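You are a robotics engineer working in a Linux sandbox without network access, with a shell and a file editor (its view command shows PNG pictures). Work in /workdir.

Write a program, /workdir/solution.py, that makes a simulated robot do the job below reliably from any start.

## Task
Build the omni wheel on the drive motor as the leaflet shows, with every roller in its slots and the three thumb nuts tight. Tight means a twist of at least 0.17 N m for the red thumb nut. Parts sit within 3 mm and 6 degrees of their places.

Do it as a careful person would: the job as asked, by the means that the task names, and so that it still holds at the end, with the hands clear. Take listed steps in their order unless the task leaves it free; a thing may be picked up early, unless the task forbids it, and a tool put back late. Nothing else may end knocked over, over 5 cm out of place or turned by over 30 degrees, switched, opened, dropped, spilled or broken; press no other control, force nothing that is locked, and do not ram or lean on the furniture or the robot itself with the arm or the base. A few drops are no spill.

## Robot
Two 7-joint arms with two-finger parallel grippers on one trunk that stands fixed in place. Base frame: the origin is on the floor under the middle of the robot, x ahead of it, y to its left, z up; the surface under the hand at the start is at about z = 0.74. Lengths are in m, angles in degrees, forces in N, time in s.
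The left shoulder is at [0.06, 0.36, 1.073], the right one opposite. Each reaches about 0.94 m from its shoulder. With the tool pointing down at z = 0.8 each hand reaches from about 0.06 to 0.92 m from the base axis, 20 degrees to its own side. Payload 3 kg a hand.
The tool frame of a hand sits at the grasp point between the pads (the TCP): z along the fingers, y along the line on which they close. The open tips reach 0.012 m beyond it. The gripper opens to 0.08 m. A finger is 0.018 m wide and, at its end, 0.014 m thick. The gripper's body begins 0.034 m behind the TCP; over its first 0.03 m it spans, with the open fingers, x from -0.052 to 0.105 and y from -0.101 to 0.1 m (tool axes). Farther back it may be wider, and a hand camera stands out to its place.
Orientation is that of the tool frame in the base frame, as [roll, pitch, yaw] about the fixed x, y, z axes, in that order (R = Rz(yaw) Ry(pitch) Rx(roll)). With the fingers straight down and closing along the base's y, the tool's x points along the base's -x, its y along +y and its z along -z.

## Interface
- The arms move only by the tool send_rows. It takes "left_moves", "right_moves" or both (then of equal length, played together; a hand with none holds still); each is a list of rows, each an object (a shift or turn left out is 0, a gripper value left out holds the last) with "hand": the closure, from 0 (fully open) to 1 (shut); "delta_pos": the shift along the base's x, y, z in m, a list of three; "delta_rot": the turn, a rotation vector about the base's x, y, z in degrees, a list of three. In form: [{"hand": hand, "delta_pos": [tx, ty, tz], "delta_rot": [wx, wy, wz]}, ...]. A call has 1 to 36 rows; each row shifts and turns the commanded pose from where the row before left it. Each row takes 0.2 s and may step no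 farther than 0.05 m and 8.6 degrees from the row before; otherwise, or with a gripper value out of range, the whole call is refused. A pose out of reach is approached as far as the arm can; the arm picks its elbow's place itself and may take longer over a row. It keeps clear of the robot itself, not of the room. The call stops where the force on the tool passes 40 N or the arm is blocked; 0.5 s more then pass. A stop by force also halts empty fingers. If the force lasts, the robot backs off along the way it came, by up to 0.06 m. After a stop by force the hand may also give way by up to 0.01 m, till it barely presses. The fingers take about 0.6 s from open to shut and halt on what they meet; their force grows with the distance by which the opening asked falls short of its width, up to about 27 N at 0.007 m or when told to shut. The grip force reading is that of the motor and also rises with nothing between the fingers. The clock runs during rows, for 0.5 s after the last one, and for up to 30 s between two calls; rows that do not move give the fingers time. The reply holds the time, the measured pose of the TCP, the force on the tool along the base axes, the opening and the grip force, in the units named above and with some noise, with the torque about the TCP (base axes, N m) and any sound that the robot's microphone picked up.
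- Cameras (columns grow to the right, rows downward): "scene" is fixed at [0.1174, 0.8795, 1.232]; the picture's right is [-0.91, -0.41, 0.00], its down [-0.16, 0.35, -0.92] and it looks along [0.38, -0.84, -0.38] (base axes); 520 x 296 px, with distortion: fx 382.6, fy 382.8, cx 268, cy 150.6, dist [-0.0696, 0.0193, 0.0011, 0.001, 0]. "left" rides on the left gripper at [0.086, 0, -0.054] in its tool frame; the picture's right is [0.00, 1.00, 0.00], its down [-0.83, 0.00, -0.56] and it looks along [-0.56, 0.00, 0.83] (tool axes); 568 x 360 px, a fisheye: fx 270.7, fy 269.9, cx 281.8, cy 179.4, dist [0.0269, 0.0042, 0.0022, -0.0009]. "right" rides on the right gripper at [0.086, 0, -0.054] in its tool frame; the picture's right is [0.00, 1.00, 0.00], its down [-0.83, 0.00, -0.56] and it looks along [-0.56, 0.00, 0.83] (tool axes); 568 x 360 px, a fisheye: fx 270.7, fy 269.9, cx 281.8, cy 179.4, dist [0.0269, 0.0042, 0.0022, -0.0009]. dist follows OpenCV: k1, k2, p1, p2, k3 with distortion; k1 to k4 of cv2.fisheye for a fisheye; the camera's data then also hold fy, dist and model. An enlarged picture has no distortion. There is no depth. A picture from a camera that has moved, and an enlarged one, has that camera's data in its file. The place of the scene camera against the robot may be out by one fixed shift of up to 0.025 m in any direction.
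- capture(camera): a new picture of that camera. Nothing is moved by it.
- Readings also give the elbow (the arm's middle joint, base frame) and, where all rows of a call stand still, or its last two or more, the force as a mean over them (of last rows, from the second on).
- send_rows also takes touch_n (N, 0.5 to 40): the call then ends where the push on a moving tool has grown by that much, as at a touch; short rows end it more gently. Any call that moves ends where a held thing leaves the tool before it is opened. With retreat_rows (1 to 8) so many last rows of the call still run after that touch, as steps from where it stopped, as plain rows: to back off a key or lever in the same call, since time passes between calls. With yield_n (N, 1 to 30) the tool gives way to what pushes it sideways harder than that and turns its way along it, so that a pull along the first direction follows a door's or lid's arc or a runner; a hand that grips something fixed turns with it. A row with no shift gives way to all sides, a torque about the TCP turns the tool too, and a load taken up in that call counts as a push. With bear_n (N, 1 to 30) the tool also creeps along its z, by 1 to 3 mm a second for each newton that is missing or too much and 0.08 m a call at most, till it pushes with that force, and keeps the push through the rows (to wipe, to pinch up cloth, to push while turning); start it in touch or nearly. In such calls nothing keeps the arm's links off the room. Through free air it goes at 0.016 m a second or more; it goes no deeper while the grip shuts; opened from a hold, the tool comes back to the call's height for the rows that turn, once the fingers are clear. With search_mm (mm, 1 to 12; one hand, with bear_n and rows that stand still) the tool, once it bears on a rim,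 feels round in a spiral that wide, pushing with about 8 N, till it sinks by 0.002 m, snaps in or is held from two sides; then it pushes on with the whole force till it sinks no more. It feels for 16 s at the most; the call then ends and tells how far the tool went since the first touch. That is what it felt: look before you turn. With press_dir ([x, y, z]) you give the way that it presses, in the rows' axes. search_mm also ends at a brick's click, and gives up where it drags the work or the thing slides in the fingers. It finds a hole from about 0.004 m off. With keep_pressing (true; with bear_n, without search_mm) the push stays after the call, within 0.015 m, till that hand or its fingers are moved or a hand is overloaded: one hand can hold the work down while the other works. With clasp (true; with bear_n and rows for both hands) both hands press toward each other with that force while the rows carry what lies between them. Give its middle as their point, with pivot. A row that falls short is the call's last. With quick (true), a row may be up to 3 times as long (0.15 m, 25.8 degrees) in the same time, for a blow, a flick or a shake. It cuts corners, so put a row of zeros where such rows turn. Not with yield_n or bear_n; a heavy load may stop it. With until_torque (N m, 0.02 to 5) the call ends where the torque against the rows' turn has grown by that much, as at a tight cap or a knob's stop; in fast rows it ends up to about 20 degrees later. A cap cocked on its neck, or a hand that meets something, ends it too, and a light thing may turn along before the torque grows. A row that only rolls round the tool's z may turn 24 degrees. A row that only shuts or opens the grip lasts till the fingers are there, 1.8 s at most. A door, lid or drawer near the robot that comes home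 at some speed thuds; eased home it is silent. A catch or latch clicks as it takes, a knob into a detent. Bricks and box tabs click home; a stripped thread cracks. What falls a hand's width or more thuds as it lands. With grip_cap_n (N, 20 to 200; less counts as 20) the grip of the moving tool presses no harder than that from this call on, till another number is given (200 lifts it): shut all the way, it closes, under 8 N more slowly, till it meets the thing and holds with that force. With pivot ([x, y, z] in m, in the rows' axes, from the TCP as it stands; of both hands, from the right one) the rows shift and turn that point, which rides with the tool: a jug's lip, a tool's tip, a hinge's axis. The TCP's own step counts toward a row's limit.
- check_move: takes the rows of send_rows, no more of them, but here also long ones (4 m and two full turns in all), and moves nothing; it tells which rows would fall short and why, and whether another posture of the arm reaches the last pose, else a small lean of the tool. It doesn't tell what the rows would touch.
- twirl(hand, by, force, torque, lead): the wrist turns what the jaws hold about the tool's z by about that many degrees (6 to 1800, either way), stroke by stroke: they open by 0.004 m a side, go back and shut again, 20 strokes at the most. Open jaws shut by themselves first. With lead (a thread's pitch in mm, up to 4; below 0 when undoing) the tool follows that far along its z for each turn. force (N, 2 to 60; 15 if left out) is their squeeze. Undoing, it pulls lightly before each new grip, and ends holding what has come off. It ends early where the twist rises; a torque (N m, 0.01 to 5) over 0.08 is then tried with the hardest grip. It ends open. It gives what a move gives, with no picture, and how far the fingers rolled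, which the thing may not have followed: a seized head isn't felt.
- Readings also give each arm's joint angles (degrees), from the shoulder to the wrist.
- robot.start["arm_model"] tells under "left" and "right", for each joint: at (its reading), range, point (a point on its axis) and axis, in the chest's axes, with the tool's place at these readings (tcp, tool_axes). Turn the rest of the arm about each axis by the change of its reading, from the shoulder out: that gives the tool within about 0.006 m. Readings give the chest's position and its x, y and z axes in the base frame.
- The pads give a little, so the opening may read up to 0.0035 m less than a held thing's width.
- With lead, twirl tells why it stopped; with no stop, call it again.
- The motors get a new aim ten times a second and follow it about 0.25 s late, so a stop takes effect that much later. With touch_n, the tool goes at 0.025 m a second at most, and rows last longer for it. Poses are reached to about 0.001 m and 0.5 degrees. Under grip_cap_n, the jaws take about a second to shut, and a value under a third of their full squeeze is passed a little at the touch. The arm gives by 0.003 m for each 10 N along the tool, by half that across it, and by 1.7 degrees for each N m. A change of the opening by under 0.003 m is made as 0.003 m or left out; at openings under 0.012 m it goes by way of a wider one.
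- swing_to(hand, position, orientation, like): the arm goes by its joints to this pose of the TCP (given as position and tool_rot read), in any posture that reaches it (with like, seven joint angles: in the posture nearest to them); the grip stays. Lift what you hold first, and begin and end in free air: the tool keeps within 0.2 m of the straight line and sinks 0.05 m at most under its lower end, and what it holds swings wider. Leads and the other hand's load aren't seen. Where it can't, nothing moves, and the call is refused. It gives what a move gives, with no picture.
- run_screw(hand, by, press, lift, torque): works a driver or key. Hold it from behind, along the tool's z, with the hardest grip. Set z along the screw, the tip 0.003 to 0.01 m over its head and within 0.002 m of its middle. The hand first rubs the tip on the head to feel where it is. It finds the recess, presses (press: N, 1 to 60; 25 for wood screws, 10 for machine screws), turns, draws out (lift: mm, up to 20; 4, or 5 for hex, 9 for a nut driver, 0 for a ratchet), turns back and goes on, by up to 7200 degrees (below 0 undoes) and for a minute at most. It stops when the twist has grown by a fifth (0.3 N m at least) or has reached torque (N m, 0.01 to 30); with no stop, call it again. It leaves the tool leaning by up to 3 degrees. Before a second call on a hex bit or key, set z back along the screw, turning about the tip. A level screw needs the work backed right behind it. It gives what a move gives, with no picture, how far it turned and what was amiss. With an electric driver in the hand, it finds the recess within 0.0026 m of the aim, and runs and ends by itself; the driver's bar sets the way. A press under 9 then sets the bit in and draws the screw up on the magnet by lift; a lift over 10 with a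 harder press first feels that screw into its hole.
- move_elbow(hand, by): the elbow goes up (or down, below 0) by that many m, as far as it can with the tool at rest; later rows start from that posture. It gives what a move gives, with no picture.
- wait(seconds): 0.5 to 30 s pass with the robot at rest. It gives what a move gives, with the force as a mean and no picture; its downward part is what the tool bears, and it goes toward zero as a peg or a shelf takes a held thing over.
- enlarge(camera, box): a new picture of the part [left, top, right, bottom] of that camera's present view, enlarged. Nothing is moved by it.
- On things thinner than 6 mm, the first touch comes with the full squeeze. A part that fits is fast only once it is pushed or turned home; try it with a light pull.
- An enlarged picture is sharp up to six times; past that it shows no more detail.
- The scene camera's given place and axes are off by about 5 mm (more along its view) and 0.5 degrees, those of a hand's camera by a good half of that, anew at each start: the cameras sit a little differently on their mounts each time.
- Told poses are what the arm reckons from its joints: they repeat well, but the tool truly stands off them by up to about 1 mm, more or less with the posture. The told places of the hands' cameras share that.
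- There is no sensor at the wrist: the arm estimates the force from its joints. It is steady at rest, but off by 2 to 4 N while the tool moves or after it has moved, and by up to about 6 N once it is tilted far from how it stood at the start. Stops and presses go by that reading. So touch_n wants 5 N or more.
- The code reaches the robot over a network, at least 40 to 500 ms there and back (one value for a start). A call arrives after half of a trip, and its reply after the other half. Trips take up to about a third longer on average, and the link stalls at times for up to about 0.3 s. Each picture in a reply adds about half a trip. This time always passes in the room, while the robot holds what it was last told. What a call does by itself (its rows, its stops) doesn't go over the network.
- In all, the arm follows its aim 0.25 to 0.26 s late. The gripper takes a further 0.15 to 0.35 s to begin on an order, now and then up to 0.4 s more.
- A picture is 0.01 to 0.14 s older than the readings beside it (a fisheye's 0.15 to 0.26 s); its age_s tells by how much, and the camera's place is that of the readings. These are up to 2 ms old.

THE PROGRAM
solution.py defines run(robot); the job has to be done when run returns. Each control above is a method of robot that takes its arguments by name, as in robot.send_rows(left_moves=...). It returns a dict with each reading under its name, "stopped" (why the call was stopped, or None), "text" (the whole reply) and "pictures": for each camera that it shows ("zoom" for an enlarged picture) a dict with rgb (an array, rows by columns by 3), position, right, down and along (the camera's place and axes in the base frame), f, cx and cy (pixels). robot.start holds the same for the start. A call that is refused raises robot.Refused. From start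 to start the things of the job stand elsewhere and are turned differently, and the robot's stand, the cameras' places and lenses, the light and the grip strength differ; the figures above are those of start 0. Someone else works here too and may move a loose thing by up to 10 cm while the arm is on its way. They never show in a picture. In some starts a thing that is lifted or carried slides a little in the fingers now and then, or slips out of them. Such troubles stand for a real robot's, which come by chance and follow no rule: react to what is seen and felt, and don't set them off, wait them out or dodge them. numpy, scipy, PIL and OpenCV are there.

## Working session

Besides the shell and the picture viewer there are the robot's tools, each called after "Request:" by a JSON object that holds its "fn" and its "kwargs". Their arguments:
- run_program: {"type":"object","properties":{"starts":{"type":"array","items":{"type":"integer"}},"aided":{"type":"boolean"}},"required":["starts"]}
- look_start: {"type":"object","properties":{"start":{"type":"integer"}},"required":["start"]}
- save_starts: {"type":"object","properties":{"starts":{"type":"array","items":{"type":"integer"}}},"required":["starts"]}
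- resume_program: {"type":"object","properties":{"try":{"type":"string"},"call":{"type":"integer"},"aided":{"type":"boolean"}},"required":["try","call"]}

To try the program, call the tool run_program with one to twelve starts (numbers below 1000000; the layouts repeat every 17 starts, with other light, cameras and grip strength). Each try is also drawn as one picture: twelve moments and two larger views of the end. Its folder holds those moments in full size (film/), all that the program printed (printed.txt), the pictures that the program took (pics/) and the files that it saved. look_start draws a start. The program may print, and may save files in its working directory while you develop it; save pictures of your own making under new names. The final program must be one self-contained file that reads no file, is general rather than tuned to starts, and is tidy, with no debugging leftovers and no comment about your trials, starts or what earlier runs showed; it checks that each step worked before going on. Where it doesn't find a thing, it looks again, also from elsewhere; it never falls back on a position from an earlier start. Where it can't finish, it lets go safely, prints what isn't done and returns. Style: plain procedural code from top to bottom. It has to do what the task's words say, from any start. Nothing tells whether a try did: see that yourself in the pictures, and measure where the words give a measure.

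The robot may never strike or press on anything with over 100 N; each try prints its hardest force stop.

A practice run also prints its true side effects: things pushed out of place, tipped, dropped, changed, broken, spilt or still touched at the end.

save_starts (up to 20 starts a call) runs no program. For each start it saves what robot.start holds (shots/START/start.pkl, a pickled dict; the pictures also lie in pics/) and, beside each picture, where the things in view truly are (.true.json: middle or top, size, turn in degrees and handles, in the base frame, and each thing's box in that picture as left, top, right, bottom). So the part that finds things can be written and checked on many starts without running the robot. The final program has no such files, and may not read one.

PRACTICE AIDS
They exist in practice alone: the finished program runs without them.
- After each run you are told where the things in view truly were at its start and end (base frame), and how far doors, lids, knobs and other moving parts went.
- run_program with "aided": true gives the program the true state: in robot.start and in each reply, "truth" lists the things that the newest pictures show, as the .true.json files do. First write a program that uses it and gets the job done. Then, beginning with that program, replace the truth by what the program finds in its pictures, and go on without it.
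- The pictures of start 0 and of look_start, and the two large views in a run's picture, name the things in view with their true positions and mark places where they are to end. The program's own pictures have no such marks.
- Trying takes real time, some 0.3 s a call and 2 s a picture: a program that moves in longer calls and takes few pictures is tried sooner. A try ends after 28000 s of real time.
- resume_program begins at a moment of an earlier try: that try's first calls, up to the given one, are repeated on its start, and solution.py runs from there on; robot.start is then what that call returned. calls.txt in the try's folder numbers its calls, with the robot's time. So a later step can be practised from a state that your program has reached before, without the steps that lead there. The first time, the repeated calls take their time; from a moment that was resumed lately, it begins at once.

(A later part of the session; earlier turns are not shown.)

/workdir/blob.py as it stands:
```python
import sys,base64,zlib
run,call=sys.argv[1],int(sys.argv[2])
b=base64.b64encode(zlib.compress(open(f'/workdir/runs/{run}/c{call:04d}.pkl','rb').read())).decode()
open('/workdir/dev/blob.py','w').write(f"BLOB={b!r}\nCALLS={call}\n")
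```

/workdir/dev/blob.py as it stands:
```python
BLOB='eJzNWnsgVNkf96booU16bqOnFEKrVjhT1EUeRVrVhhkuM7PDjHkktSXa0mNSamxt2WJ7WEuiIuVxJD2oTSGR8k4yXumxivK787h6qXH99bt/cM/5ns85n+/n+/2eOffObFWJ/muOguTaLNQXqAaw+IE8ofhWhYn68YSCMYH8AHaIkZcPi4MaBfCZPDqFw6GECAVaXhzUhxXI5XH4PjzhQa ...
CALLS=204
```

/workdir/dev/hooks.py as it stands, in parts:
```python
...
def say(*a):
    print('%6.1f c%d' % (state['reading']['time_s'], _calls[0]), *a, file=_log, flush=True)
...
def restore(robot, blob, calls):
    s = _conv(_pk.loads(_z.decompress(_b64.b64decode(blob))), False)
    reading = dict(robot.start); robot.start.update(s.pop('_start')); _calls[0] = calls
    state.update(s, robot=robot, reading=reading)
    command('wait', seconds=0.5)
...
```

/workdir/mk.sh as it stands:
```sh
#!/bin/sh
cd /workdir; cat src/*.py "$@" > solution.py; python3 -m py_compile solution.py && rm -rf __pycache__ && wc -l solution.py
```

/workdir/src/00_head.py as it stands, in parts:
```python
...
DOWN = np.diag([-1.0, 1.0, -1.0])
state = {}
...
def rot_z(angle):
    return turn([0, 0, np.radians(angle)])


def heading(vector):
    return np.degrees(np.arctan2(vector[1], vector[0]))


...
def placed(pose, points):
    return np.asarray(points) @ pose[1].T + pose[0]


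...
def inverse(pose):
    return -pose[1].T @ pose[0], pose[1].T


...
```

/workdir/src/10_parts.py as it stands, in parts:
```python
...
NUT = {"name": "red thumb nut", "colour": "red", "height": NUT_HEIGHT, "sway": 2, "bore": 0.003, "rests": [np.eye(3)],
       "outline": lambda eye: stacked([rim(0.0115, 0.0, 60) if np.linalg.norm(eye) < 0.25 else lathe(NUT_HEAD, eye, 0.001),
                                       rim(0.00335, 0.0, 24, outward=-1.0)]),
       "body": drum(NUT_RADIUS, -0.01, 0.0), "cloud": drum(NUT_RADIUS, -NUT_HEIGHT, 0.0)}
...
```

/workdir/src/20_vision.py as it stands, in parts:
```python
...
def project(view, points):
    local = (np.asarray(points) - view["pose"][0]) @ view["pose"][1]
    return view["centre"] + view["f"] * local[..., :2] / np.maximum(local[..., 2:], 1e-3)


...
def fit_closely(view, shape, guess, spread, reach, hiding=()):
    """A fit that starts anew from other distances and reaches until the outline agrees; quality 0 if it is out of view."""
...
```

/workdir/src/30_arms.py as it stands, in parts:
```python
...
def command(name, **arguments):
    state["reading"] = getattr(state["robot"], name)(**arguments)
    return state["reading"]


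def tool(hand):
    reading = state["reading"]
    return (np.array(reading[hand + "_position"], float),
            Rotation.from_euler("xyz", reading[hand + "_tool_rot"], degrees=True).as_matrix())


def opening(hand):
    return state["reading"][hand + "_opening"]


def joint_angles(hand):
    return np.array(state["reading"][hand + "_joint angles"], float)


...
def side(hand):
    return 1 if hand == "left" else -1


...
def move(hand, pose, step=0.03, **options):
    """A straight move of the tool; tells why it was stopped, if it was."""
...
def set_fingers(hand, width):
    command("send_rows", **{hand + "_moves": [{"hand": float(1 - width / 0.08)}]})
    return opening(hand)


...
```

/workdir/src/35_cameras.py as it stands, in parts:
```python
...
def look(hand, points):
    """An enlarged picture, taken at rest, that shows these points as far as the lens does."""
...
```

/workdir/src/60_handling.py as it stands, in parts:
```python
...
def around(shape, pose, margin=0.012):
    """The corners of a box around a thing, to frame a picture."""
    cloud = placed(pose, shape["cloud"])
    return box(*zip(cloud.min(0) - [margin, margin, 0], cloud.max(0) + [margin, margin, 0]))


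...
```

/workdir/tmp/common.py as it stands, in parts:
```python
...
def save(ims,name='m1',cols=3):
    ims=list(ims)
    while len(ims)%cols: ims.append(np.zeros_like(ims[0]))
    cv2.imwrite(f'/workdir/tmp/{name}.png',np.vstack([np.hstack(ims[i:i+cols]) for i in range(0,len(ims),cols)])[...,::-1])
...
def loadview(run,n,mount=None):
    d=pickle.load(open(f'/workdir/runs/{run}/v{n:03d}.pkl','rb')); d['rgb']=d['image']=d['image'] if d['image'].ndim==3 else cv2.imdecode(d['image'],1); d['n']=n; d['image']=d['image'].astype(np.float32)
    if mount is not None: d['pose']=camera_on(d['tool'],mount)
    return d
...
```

View /workdir/tmp/m1.png

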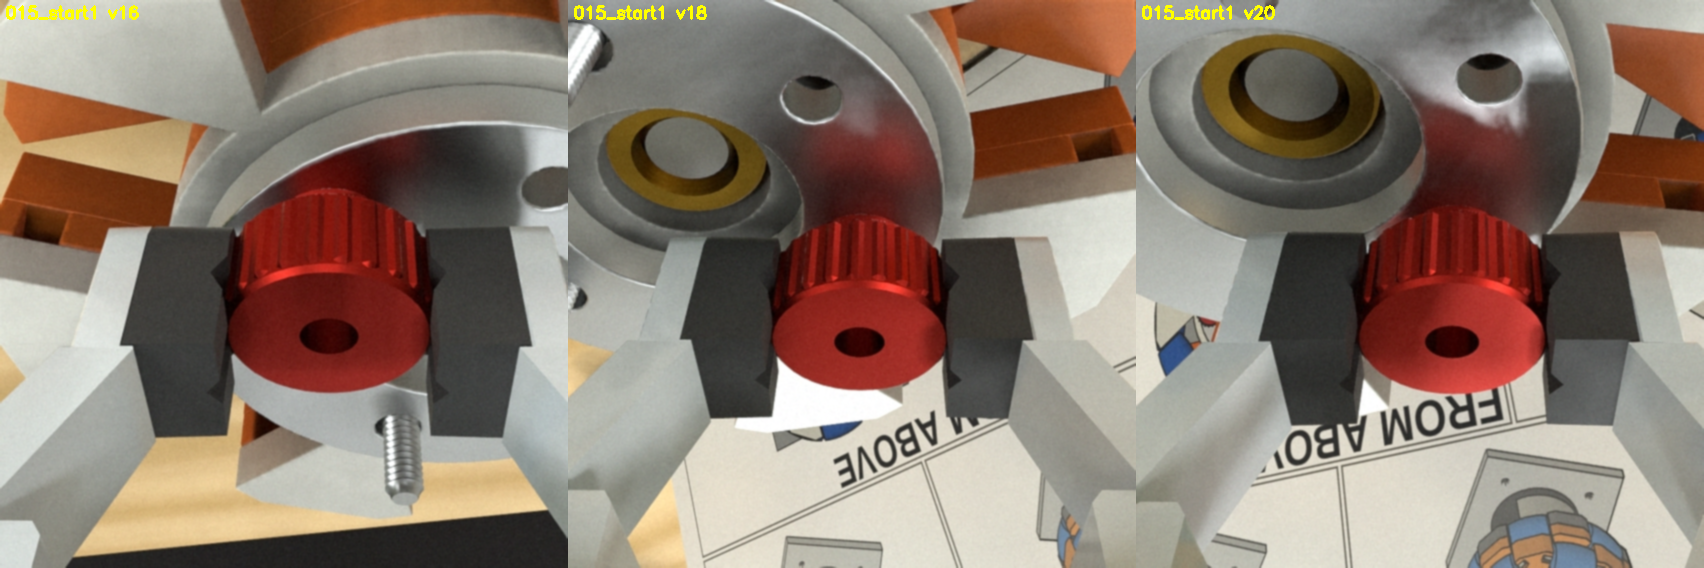

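```bash
cd /workdir; cat > dev/t3.py <<'E'
def run(robot):
    try: run2(robot)
    except Exception:
        import traceback; say(traceback.format_exc()); print('crash')
def roll(a,n=None): 
    n=n or int(np.ceil(abs(a)/23.9)); return [{'delta_rot':[0,0,a/n]}]*n
def run2(robot):
    restore(robot,BLOB,CALLS); h='left'
    back=lambda q7: 100-side(h)*(q7+45)
    total=0
    for j in range(4):
        command('send_rows',**{h+'_moves':[{'hand':1-0.034/0.08}]+roll(back(joint_angles(h)[6])+12)})
        T=[command('send_rows',**{h+'_moves':roll(-2,1)})[h+'_torque'][2] for k in range(6)]; say('open',T)
        v=look(h,around(NUT,(tool(h)[0],np.eye(3))))
        p,q=fit_closely(v,NUT,(placed(tool(h),[0,0,0.0005]),np.eye(3)),(0.003,0.003,1,8),0.003)
        say('nut at',placed(inverse(state['motor'][h]),p[0])*1000)
        move(h,(p[0],rot_z(heading(-tool(h)[1][:,0]))@DOWN)); set_fingers(h,0.0)
        for k in range(9):
            a=command('send_rows',**{h+'_moves':roll(-15,2)})[h+'_torque'][2]; total+=15
            b=command('send_rows',**{h+'_moves':[{}]*6})[h+'_torque'][2]
            W=[command('wait',seconds=s)[h+'_torque'][2] for s in (0.5,0.5,2,2)]
            say('total',total,'moved',a,'still',b,'waits',W,'mean %.2f'%np.mean([a,b]+W),opening(h),state['reading'][h+'_wrist_force'],joint_angles(h)[6])
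            if k%2==0: look(h,around(NUT,(tool(h)[0],np.eye(3))))
    say(state['reading']['text'])
E
python3 blob.py 015_start1 230; sed -i 's/^CALLS=.*/CALLS=311/' dev/blob.py; ./mk.sh dev/hooks.py dev/blob.py dev/t3.py; sed -n '308,315p' runs/015_start1/calls.txt | cut -c1-150
```

```text
1376 solution.py
308 459.7 s send_rows
309 463.0 s send_rows
310 464.3 s wait
311 464.5 s enlarge
312 466.3 s send_rows
313 467.7 s send_rows
314 470.1 s send_rows
315 471.1 s send_rows
```

Request:
{"fn": "resume_program", "kwargs": {"try": "015_start1", "call": 311}}

```text
start 1: the program ran to its end; ended at 943 s after 301 calls; force stops 0; side effects: ow nut2 is still touched; picture: runs/016_start1/film.png
truly, at the start (base frame, m): drive motor middle [0.611, 0.159, 0.806], turned -90.0 degrees; brass bush middle [0.323, 0.051, 0.762], turned 29.0 degrees; grey star plate middle [0.402, 0.346, 0.746], turned -81.0 degrees; orange star plate middle [0.587, 0.356, 0.754], turned -100.0 degrees; white star plate middle [0.438, 0.573, 0.744], turned 160.0 degrees; clamp ring middle [0.346, 0.138, 0.743], turned 11.0 degrees; blue roller middle [0.46, 0.203, 0.752], turned 131.0 degrees; blue roller middle [0.392, -0.166, 0.752], turned 5.0 degrees; blue roller middle [0.407, 0.024, 0.752], turned 1.0 degrees; blue roller middle [0.349, -0.038, 0.752], turned -11.0 degrees; blue roller middle [0.55, -0.313, 0.752], turned 8.0 degrees; blue roller middle [0.53, -0.039, 0.758], turned -115.0 degrees; blue roller middle [0.486, 0.062, 0.752], turned 51.0 degrees; blue roller middle [0.647, 0.036, 0.752], turned 125.0 degrees; blue roller middle [0.47, 0.132, 0.752], turned 145.0 degrees; blue roller middle [0.351, -0.101, 0.752], turned -144.0 degrees
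truly, at the end (base frame, m): drive motor middle [0.612, 0.16, 0.806], turned -89.0 degrees; brass bush middle [0.612, 0.16, 0.828], turned -5.0 degrees; grey star plate middle [0.612, 0.16, 0.812], turned -90.0 degrees; orange star plate middle [0.612, 0.16, 0.832], turned -89.0 degrees; white star plate middle [0.612, 0.16, 0.849], turned 91.0 degrees; clamp ring middle [0.612, 0.16, 0.857], turned -149.0 degrees; blue roller middle [0.46, 0.203, 0.752], turned 131.0 degrees; blue roller middle [0.392, -0.166, 0.752], turned 5.0 degrees; blue roller middle [0.407, 0.024, 0.752], turned 1.0 degrees; blue roller middle [0.349, -0.038, 0.752], turned -11.0 degrees; blue roller middle [0.55, -0.313, 0.752], turned 8.0 degrees; blue roller middle [0.53, -0.039, 0.758], turned -115.0 degrees; blue roller middle [0.486, 0.062, 0.752], turned 51.0 degrees; blue roller middle [0.647, 0.036, 0.752], turned 125.0 degrees; blue roller middle [0.47, 0.132, 0.752], turned 145.0 degrees; blue roller middle [0.351, -0.101, 0.752], turned -144.0 degrees
```

```bash
cd /workdir; sed -E 's/  +/ /g' runs/016_start1/log.txt | grep -v " fit " | cut -c1-170 | head -60; python3 - <<'E'
exec(open('/workdir/tmp/common.py').read())
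ims=[]
for n in range(24):
    v=loadview('016_start1',n); c=project(v,placed(v['tool'],[0,0,0.003])).astype(int)
    ims.append(cv2.resize(v['rgb'][c[1]-125:c[1]+25,c[0]-110:c[0]+110],None,fx=1.1,fy=1.1))
save(ims,'m1',6)
E
```

```text
 473.9 c319 open [0.07, -0.1, -0.2, -0.01, -0.09, -0.11]
 475.1 c321 nut at [-15.4 25.6 137.1]
 477.8 c323 shut 0.0227 19.5 [-1.2, 0.0, -0.5]
 488.8 c329 total 15 moved -0.18 still -0.15 waits [-0.18, -0.15, -0.13, -0.14] mean -0.15 0.0227 [0.6, 1.5, 0.0] 40.4
 501.4 c337 total 30 moved -0.03 still -0.02 waits [-0.03, -0.01, -0.02, 0.01] mean -0.02 0.0227 [-0.1, 0.7, -0.5] 26.5
 512.4 c343 total 45 moved 0.03 still 0.0 waits [0.0, 0.02, -0.01, 0.0] mean 0.01 0.0227 [-1.3, -0.4, 0.4] 12.7
 525.0 c351 total 60 moved -0.15 still -0.11 waits [-0.12, -0.13, -0.12, -0.11] mean -0.12 0.0227 [2.3, -1.0, -2.6] -1.3
 536.0 c357 total 75 moved -0.16 still -0.14 waits [-0.14, -0.15, -0.13, -0.13] mean -0.14 0.0227 [0.9, -0.7, -2.2] -15.0
 548.6 c365 total 90 moved -0.17 still -0.16 waits [-0.14, -0.15, -0.15, -0.15] mean -0.15 0.0227 [-1.9, 0.8, -1.8] -28.9
 559.6 c371 total 105 moved 0.01 still 0.01 waits [0.01, 0.01, -0.02, -0.01] mean 0.00 0.0227 [-0.3, 0.2, 0.7] -42.9
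 572.1 c379 total 120 moved 0.03 still -0.01 waits [0.0, -0.01, 0.0, 0.0] mean 0.00 0.0227 [-0.7, -0.7, -0.3] -56.7
 583.1 c385 total 135 moved -0.08 still -0.06 waits [-0.06, -0.06, -0.06, -0.06] mean -0.06 0.0227 [0.4, 1.1, -2.2] -70.4
 593.0 c394 open [-0.12, -0.02, -0.02, -0.15, 0.02, -0.09]
 594.2 c396 nut at [-15.4 25.4 136.8]
 597.1 c398 shut 0.0231 20.0 [-0.4, -0.4, -1.4]
 608.1 c404 total 150 moved -0.15 still -0.14 waits [-0.14, -0.14, -0.15, -0.15] mean -0.15 0.0231 [0.1, 0.2, -0.9] 31.6
 620.7 c412 total 165 moved -0.04 still -0.07 waits [-0.05, -0.08, -0.04, -0.01] mean -0.05 0.0227 [-0.2, -0.7, -0.9] 17.7
 631.7 c418 total 180 moved 0.1 still 0.03 waits [0.01, -0.02, 0.01, -0.03] mean 0.02 0.0227 [-2.2, -0.9, -0.9] 3.5
 644.3 c426 total 195 moved 0.05 still -0.08 waits [-0.04, -0.11, -0.02, -0.06] mean -0.04 0.0227 [-1.1, -0.6, -0.1] -10.1
 655.3 c432 total 210 moved 0.04 still -0.14 waits [-0.14, -0.05, -0.09, -0.09] mean -0.08 0.0231 [-0.3, 0.2, -0.6] -24.1
 667.9 c440 total 225 moved -0.17 still -0.17 waits [-0.16, -0.18, -0.19, -0.18] mean -0.17 0.0231 [1.3, -0.8, -1.4] -37.7
 678.9 c446 total 240 moved 0.05 still -0.05 waits [-0.03, -0.04, -0.05, -0.09] mean -0.04 0.0231 [-0.1, -0.3, -1.2] -51.5
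 691.5 c454 total 255 moved -0.03 still -0.05 waits [-0.1, -0.09, -0.06, -0.07] mean -0.07 0.0231 [-1.1, -0.1, 1.6] -65.8
 702.4 c460 total 270 moved 0.1 still -0.02 waits [0.02, 0.03, 0.01, 0.06] mean 0.03 0.0231 [0.1, 1.4, -0.1] -79.3
 712.5 c469 open [0.12, 0.02, -0.04, 0.02, 0.05, -0.07]
 713.7 c471 nut at [-15.5 25.5 136.6]
 716.6 c473 shut 0.0231 20.2 [-0.9, 1.4, -1.5]
 727.6 c479 total 285 moved 0.01 still -0.02 waits [-0.07, -0.1, -0.12, -0.07] mean -0.06 0.0231 [0.9, 0.3, -0.2] 30.7
 740.3 c487 total 300 moved -0.07 still -0.15 waits [-0.22, -0.16, -0.22, -0.16] mean -0.16 0.0231 [0.3, -0.8, -1.0] 16.8
 751.4 c493 total 315 moved 0.08 still -0.16 waits [-0.06, 0.0, -0.13, -0.04] mean -0.05 0.0231 [-2.6, -0.9, -0.4] 3.0
 764.0 c501 total 330 moved -0.15 still -0.1 waits [-0.12, -0.19, -0.22, -0.09] mean -0.14 0.0231 [0.9, 0.2, -1.6] -10.6
 775.0 c507 total 345 moved -0.06 still -0.07 waits [-0.17, -0.12, -0.07, -0.15] mean -0.11 0.0231 [0.5, 0.1, -0.3] -24.4
 787.6 c515 total 360 moved -0.14 still -0.08 waits [-0.15, -0.09, -0.21, -0.14] mean -0.13 0.0231 [1.0, -0.5, -1.4] -38.2
 798.5 c521 total 375 moved -0.15 still -0.24 waits [-0.28, -0.23, -0.21, -0.24] mean -0.23 0.0231 [1.6, -0.7, -0.2] -52.4
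 811.1 c529 total 390 moved -0.19 still -0.26 waits [-0.23, -0.3, -0.2, -0.26] mean -0.24 0.0231 [-0.1, 0.7, -0.3] -66.1
 822.1 c535 total 405 moved 0.23 still 0.14 waits [0.17, 0.16, 0.15, 0.14] mean 0.17 0.0231 [0.8, 0.2, -1.1] -79.4
 832.0 c544 open [-0.16, -0.05, -0.1, -0.11, -0.25, -0.19]
 833.3 c546 nut at [-15.2 24.6 137.2]
 836.1 c548 shut 0.0231 19.4 [-1.1, 0.0, -1.1]
 847.1 c554 total 420 moved 0.0 still 0.04 waits [-0.02, -0.04, -0.1, -0.07] mean -0.03 0.0231 [-1.3, -0.7, -2.1] 30.5
 859.7 c562 total 435 moved -0.05 still -0.12 waits [-0.15, -0.11, -0.1, -0.11] mean -0.11 0.0231 [-0.8, 1.5, -2.4] 16.5
 870.7 c568 total 450 moved 0.1 still 0.05 waits [-0.01, -0.04, 0.04, 0.08] mean 0.04 0.0231 [0.1, 3.3, 0.2] 2.5
 883.2 c576 total 465 moved -0.06 still -0.07 waits [-0.16, -0.14, -0.15, -0.14] mean -0.12 0.0231 [0.0, 4.9, 1.5] -11.2
 894.2 c582 total 480 moved 0.04 still -0.01 waits [-0.01, -0.08, -0.01, -0.07] mean -0.02 0.0231 [-0.2, 2.6, -0.1] -25.0
 906.8 c590 total 495 moved -0.12 still -0.15 waits [-0.16, -0.1, -0.17, -0.19] mean -0.15 0.0231 [1.4, 3.6, -1.5] -39.5
 917.8 c596 total 510 moved -0.02 still -0.19 waits [-0.19, -0.12, -0.17, -0.16] mean -0.14 0.0231 [1.9, 1.6, -3.3] -52.7
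 930.5 c604 total 525 moved -0.01 still -0.09 waits [-0.12, -0.07, -0.14, -0.14] mean -0.10 0.0234 [3.6, 0.9, -1.2] -66.9
 941.4 c610 total 540 moved -0.06 still -0.08 waits [-0.12, -0.11, -0.1, -0.12] mean -0.10 0.0227 [-2.8, 0.6, 1.8] -80.5
 942.6 c612 time_s: 942.6
left_position: [0.6368, 0.1736, 0.8784]
left_tool_rot: [179.8, -0.1, 71.6]
left_wrist_force: [-1.2, 0.0, 0.5]
left_mean force: [-0.73, -0.29, -0.06]
left_torque: [0.2, -0.12, -0.09]
left_opening: 0.0227
left_gripper_force: 19.9
left_joint angles: [-3.4, 26.6, 22.1, 114.9, -14.9, 41.0, -80.5]
left_elbow: [0.2709, 0.3421, 1.321]
right_position: [0.361, -0.6794, 1.1993]
right_tool_rot: [-180.0, -0.2, 135.2]
```

View /workdir/tmp/m1.png

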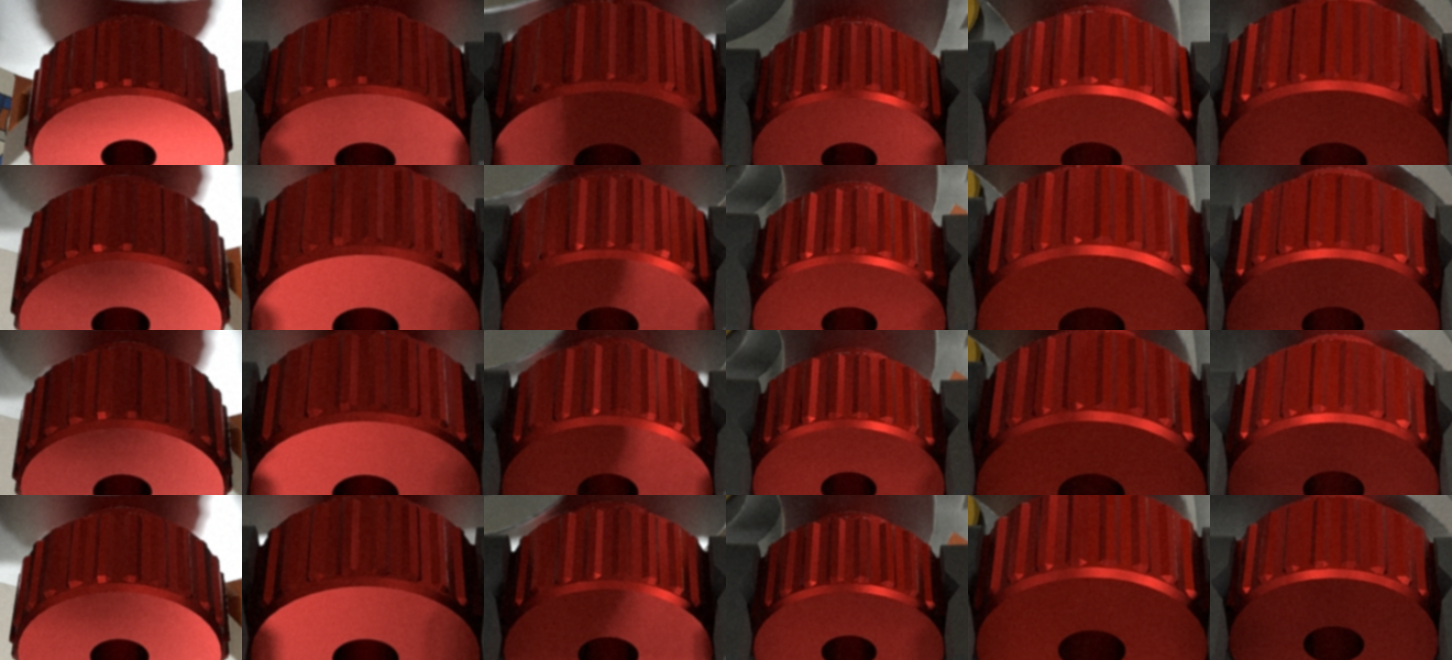

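```bash
cd /workdir; cat > dev/t3.py <<'E'
def run(robot):
    try: run2(robot)
    except Exception:
        import traceback; say(traceback.format_exc()); print('crash')
def roll(a,n=None): 
    n=n or int(np.ceil(abs(a)/23.9)); return [{'delta_rot':[0,0,a/n]}]*n
h='left'
def centre(q=20):
    command('send_rows',**{h+'_moves':[{'hand':1-0.034/0.08}]+roll(q-joint_angles(h)[6]+0.01)})
    v=look(h,around(NUT,(tool(h)[0],np.eye(3))))
    p,q=fit_closely(v,NUT,(placed(tool(h),[0,0,0.0005]),np.eye(3)),(0.003,0.003,1,8),0.003)
    say('nut at',placed(inverse(state['motor'][h]),p[0])*1000)
    move(h,(p[0],rot_z(heading(-tool(h)[1][:,0]))@DOWN))
def trial(tag,t,shut):
    centre(20)
    if shut: set_fingers(h,0.0)
    q=joint_angles(h)[6]; r=command('send_rows',**{h+'_moves':roll(-108,18)},until_torque=t)
    say('UNTIL',tag,t,'turned %.0f'%(q-joint_angles(h)[6]),bool(r['stopped']),r[h+'_torque'][2])
def run2(robot):
    restore(robot,BLOB,CALLS)
    for t in (0.2,0.2,0.25,0.3,0.4,0.6,0.2):
        centre(); r=command('twirl',hand=h,by=-220,force=60,torque=t,lead=1.0); say('TWIRL',t,r[h+'_torque'][2])
    for t in (0.1,0.15,0.2,0.25,0.3,0.4):
        trial('open',t,0); trial('held',t,1)
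    for k in range(4):
        centre(-120); set_fingers(h,0.0); command('send_rows',**{h+'_moves':roll(170)})
    for t in (0.2,0.2,0.2,0.2,0.2):
        centre(); r=command('twirl',hand=h,by=-220,force=60,torque=t,lead=1.0); say('TWIRL',t,r[h+'_torque'][2])
    centre()
E
./mk.sh dev/hooks.py dev/blob.py dev/t3.py
```

```text
1381 solution.py
```

Request:
{"fn": "resume_program", "kwargs": {"try": "015_start1", "call": 311}}

```text
start 1: the program ran to its end; ended at 905 s after 155 calls; force stops 0; side effects: none; picture: runs/017_start1/film.png
truly, at the start (base frame, m): drive motor middle [0.611, 0.159, 0.806], turned -90.0 degrees; brass bush middle [0.323, 0.051, 0.762], turned 29.0 degrees; grey star plate middle [0.402, 0.346, 0.746], turned -81.0 degrees; orange star plate middle [0.587, 0.356, 0.754], turned -100.0 degrees; white star plate middle [0.438, 0.573, 0.744], turned 160.0 degrees; clamp ring middle [0.346, 0.138, 0.743], turned 11.0 degrees; blue roller middle [0.46, 0.203, 0.752], turned 131.0 degrees; blue roller middle [0.392, -0.166, 0.752], turned 5.0 degrees; blue roller middle [0.407, 0.024, 0.752], turned 1.0 degrees; blue roller middle [0.349, -0.038, 0.752], turned -11.0 degrees; blue roller middle [0.55, -0.313, 0.752], turned 8.0 degrees; blue roller middle [0.53, -0.039, 0.758], turned -115.0 degrees; blue roller middle [0.486, 0.062, 0.752], turned 51.0 degrees; blue roller middle [0.647, 0.036, 0.752], turned 125.0 degrees; blue roller middle [0.47, 0.132, 0.752], turned 145.0 degrees; blue roller middle [0.351, -0.101, 0.752], turned -144.0 degrees
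truly, at the end (base frame, m): drive motor middle [0.612, 0.16, 0.806], turned -89.0 degrees; brass bush middle [0.612, 0.16, 0.828], turned -5.0 degrees; grey star plate middle [0.613, 0.16, 0.812], turned -90.0 degrees; orange star plate middle [0.613, 0.161, 0.832], turned -89.0 degrees; white star plate middle [0.613, 0.161, 0.85], turned 91.0 degrees; clamp ring middle [0.613, 0.161, 0.857], turned -149.0 degrees; blue roller middle [0.46, 0.203, 0.752], turned 131.0 degrees; blue roller middle [0.392, -0.166, 0.752], turned 5.0 degrees; blue roller middle [0.407, 0.024, 0.752], turned 1.0 degrees; blue roller middle [0.349, -0.038, 0.752], turned -11.0 degrees; blue roller middle [0.55, -0.313, 0.752], turned 8.0 degrees; blue roller middle [0.53, -0.039, 0.758], turned -115.0 degrees; blue roller middle [0.486, 0.062, 0.752], turned 51.0 degrees; blue roller middle [0.647, 0.036, 0.752], turned 125.0 degrees; blue roller middle [0.47, 0.132, 0.752], turned 145.0 degrees; blue roller middle [0.351, -0.101, 0.752], turned -144.0 degrees
```

```bash
cd /workdir; sed -E 's/  +/ /g' runs/017_start1/log.txt | grep -vE " fit |shut|! send_rows|TWIRL" | cut -c1-210 | sed -E 's/the twist at the wrist rose to the torque asked for/ROSE/g' | head -70
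```

```text
 468.2 c315 nut at [-15.4 25.7 136.7]
 488.4 c317 ! twirl | fingers rolled: -220.0 / strokes: 3
 491.0 c320 nut at [-15.5 25.8 137.6]
 511.8 c322 ! twirl | fingers rolled: -220.0 / strokes: 3
 514.3 c325 nut at [-15.4 25.9 138.1]
 535.0 c327 ! twirl | fingers rolled: -220.0 / strokes: 3
 538.0 c330 nut at [-15.4 25.8 138.9]
 559.7 c332 ! twirl | fingers rolled: -220.0 / strokes: 3
 562.7 c335 nut at [-15.6 26. 139.4]
 583.0 c337 ! twirl | fingers rolled: -220.0 / strokes: 3
 585.6 c340 nut at [-15.4 25.7 140.2]
 606.2 c342 ! twirl | fingers rolled: -220.0 / strokes: 3
 608.8 c345 nut at [-15.5 25.8 140.6]
 629.1 c347 ! twirl | fingers rolled: -220.0 / strokes: 3
 631.7 c350 nut at [-15.5 25.8 141.2]
 634.1 c352 UNTIL open 0.1 turned 2 True -0.13
 636.5 c355 nut at [-15.4 25.8 141.2]
 640.2 c358 UNTIL held 0.1 turned 8 True -0.02
 643.1 c361 nut at [-15.7 25.7 141.3]
 648.8 c363 UNTIL open 0.15 turned 100 False -0.04
 652.0 c366 nut at [-15.7 25.7 141.3]
 659.8 c369 UNTIL held 0.15 turned 78 True 0.01
 663.2 c372 nut at [-15.8 24.7 141.8]
 669.6 c374 UNTIL open 0.2 turned 100 False -0.03
 672.8 c377 nut at [-15.7 25.8 141.1]
 682.6 c380 UNTIL held 0.2 turned 100 False -0.16
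 686.9 c383 nut at [-15.7 24.9 141.2]
 694.1 c385 UNTIL open 0.25 turned 100 False -0.08
 697.2 c388 nut at [-15.9 25.8 140.7]
 704.3 c391 UNTIL held 0.25 turned 100 False -0.24
 707.9 c394 nut at [-15.7 25.8 140.2]
 714.9 c396 UNTIL open 0.3 turned 100 False -0.18
 718.2 c399 nut at [-15.8 25.8 140.3]
 725.8 c402 UNTIL held 0.3 turned 100 False -0.22
 729.4 c405 nut at [-15.9 25.8 140.1]
 735.1 c407 UNTIL open 0.4 turned 100 False -0.2
 738.2 c410 nut at [-15.6 25.8 140.3]
 746.4 c413 UNTIL held 0.4 turned 100 False -0.14
 749.4 c416 nut at [-15.4 25.6 139.6]
 759.2 c422 nut at [-15.3 25.8 140.1]
 769.0 c428 nut at [-15.5 25.8 140.5]
 778.2 c434 nut at [-15.4 25.7 141.3]
 786.2 c440 nut at [-15.6 26. 141.7]
 806.9 c442 ! twirl | fingers rolled: -220.0 / strokes: 3
 809.5 c445 nut at [-16. 25.7 142. ]
 830.5 c447 ! twirl | fingers rolled: -220.0 / strokes: 3
 833.1 c450 nut at [-16.1 25.4 142.2]
 854.2 c452 ! twirl | fingers rolled: -220.0 / strokes: 3
 856.9 c455 nut at [-16.3 26.1 142.4]
 877.8 c457 ! twirl | fingers rolled: -220.0 / strokes: 3
 880.3 c460 nut at [-15.6 25.9 142.6]
 901.1 c462 ! twirl | fingers rolled: -220.0 / strokes: 3
 903.7 c465 nut at [-15.8 26.4 142.4]
```

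```bash
cd /workdir; sed -i 's/by=-220/by=220/g' dev/t3.py; ./mk.sh dev/hooks.py dev/blob.py dev/t3.py
```

```text
1381 solution.py
```

Request:
{"fn": "resume_program", "kwargs": {"try": "015_start1", "call": 311}}

```text
start 1: the program ran to its end; ended at 807 s after 155 calls; force stops 0; side effects: none; picture: runs/018_start1/film.png
truly, at the start (base frame, m): drive motor middle [0.611, 0.159, 0.806], turned -90.0 degrees; brass bush middle [0.323, 0.051, 0.762], turned 29.0 degrees; grey star plate middle [0.402, 0.346, 0.746], turned -81.0 degrees; orange star plate middle [0.587, 0.356, 0.754], turned -100.0 degrees; white star plate middle [0.438, 0.573, 0.744], turned 160.0 degrees; clamp ring middle [0.346, 0.138, 0.743], turned 11.0 degrees; blue roller middle [0.46, 0.203, 0.752], turned 131.0 degrees; blue roller middle [0.392, -0.166, 0.752], turned 5.0 degrees; blue roller middle [0.407, 0.024, 0.752], turned 1.0 degrees; blue roller middle [0.349, -0.038, 0.752], turned -11.0 degrees; blue roller middle [0.55, -0.313, 0.752], turned 8.0 degrees; blue roller middle [0.53, -0.039, 0.758], turned -115.0 degrees; blue roller middle [0.486, 0.062, 0.752], turned 51.0 degrees; blue roller middle [0.647, 0.036, 0.752], turned 125.0 degrees; blue roller middle [0.47, 0.132, 0.752], turned 145.0 degrees; blue roller middle [0.351, -0.101, 0.752], turned -144.0 degrees
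truly, at the end (base frame, m): drive motor middle [0.613, 0.161, 0.806], turned -89.0 degrees; brass bush middle [0.613, 0.161, 0.828], turned -5.0 degrees; grey star plate middle [0.614, 0.161, 0.812], turned -90.0 degrees; orange star plate middle [0.614, 0.162, 0.832], turned -89.0 degrees; white star plate middle [0.614, 0.162, 0.849], turned 91.0 degrees; clamp ring middle [0.614, 0.162, 0.857], turned -149.0 degrees; blue roller middle [0.46, 0.203, 0.752], turned 131.0 degrees; blue roller middle [0.392, -0.166, 0.752], turned 5.0 degrees; blue roller middle [0.407, 0.024, 0.752], turned 1.0 degrees; blue roller middle [0.349, -0.038, 0.752], turned -11.0 degrees; blue roller middle [0.55, -0.313, 0.752], turned 8.0 degrees; blue roller middle [0.53, -0.039, 0.758], turned -115.0 degrees; blue roller middle [0.486, 0.062, 0.752], turned 51.0 degrees; blue roller middle [0.647, 0.036, 0.752], turned 125.0 degrees; blue roller middle [0.47, 0.132, 0.752], turned 145.0 degrees; blue roller middle [0.351, -0.101, 0.752], turned -144.0 degrees
```

```bash
cd /workdir; sed -E 's/  +/ /g' runs/018_start1/log.txt | grep -vE " fit |shut|! send_rows|TWIRL" | sed -E 's/the twist at the wrist rose to the torque asked for/ROSE/g' | cut -c1-150 | paste - - | head -70
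```

```text
 468.2 c315 nut at [-15.4 25.5 137.2]	 487.7 c317 ! twirl ROSE | fingers rolled: 177.0 / strokes: 3
 490.9 c320 nut at [-15.6 25.7 136.4]	 503.2 c322 ! twirl | fingers rolled: 220.0 / strokes: 2
 507.1 c325 nut at [-15.5 25.9 136.5]	 518.9 c327 ! twirl | fingers rolled: 220.0 / strokes: 2
 523.1 c330 nut at [-15.7 26.2 136.4]	 534.8 c332 ! twirl | fingers rolled: 220.0 / strokes: 2
 539.0 c335 nut at [-15.6 26.5 136.4]	 550.8 c337 ! twirl | fingers rolled: 220.0 / strokes: 2
 555.0 c340 nut at [-15.7 26.7 136.3]	 565.5 c342 ! twirl | fingers rolled: 220.0 / strokes: 2
 569.7 c345 nut at [-15.9 27. 136.4]	 584.0 c347 ! twirl ROSE | fingers rolled: 1.0 / strokes: 2
 586.9 c350 nut at [-16. 26.6 136.5]	 589.6 c352 UNTIL open 0.1 turned 6 True -0.23
 591.9 c355 nut at [-15.8 27. 136.4]	 597.2 c358 UNTIL held 0.1 turned 28 True 0.18
 600.2 c361 nut at [-15.9 26.9 136.6]	 607.5 c363 UNTIL open 0.15 turned 100 False -0.12
 610.7 c366 nut at [-16.2 25.4 137.6]	 615.0 c369 UNTIL held 0.15 turned 12 True -0.06
 617.8 c372 nut at [-16.1 26.9 136.4]	 623.5 c374 UNTIL open 0.2 turned 99 False -0.27
 626.7 c377 nut at [-16. 26.7 136.5]	 631.2 c380 UNTIL held 0.2 turned 14 True 0.27
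 634.0 c383 nut at [-16.1 26.7 136.4]	 641.3 c385 UNTIL open 0.25 turned 100 False -0.06
 644.5 c388 nut at [-16.1 27.1 136.5]	 649.4 c391 UNTIL held 0.25 turned 27 True -0.22
 652.4 c394 nut at [-15.9 26.9 136.6]	 658.5 c396 UNTIL open 0.3 turned 100 False -0.21
 661.7 c399 nut at [-15.8 26.8 136.7]	 665.8 c402 UNTIL held 0.3 turned 12 True -0.15
 668.3 c405 nut at [-16.2 26.7 136.5]	 674.0 c407 UNTIL open 0.4 turned 99 False -0.11
 677.2 c410 nut at [-16.1 26.8 136.3]	 684.2 c413 UNTIL held 0.4 turned 98 False 0.04
 687.2 c416 nut at [-15.8 26.7 136.3]	 696.2 c422 nut at [-16.4 26.4 136.2]
 705.4 c428 nut at [-16.4 26.7 136.5]	 714.6 c434 nut at [-16.6 26.7 136.9]
 722.7 c440 nut at [-16.6 27. 137.7]	 733.2 c442 ! twirl | fingers rolled: 220.0 / strokes: 2
 737.1 c445 nut at [-16.6 27. 136.9]	 747.9 c447 ! twirl | fingers rolled: 220.0 / strokes: 2
 752.0 c450 nut at [-16.7 27. 136.4]	 770.4 c452 ! twirl ROSE | fingers rolled: 41.0 / strokes: 2
 773.0 c455 nut at [-16.6 26.8 136.7]	 786.8 c457 ! twirl ROSE | fingers rolled: 1.0 / strokes: 2
 789.2 c460 nut at [-16.7 26.9 136.7]	 803.2 c462 ! twirl ROSE | fingers rolled: 1.0 / strokes: 2
 805.6 c465 nut at [-16.7 26.9 136.7]	
```

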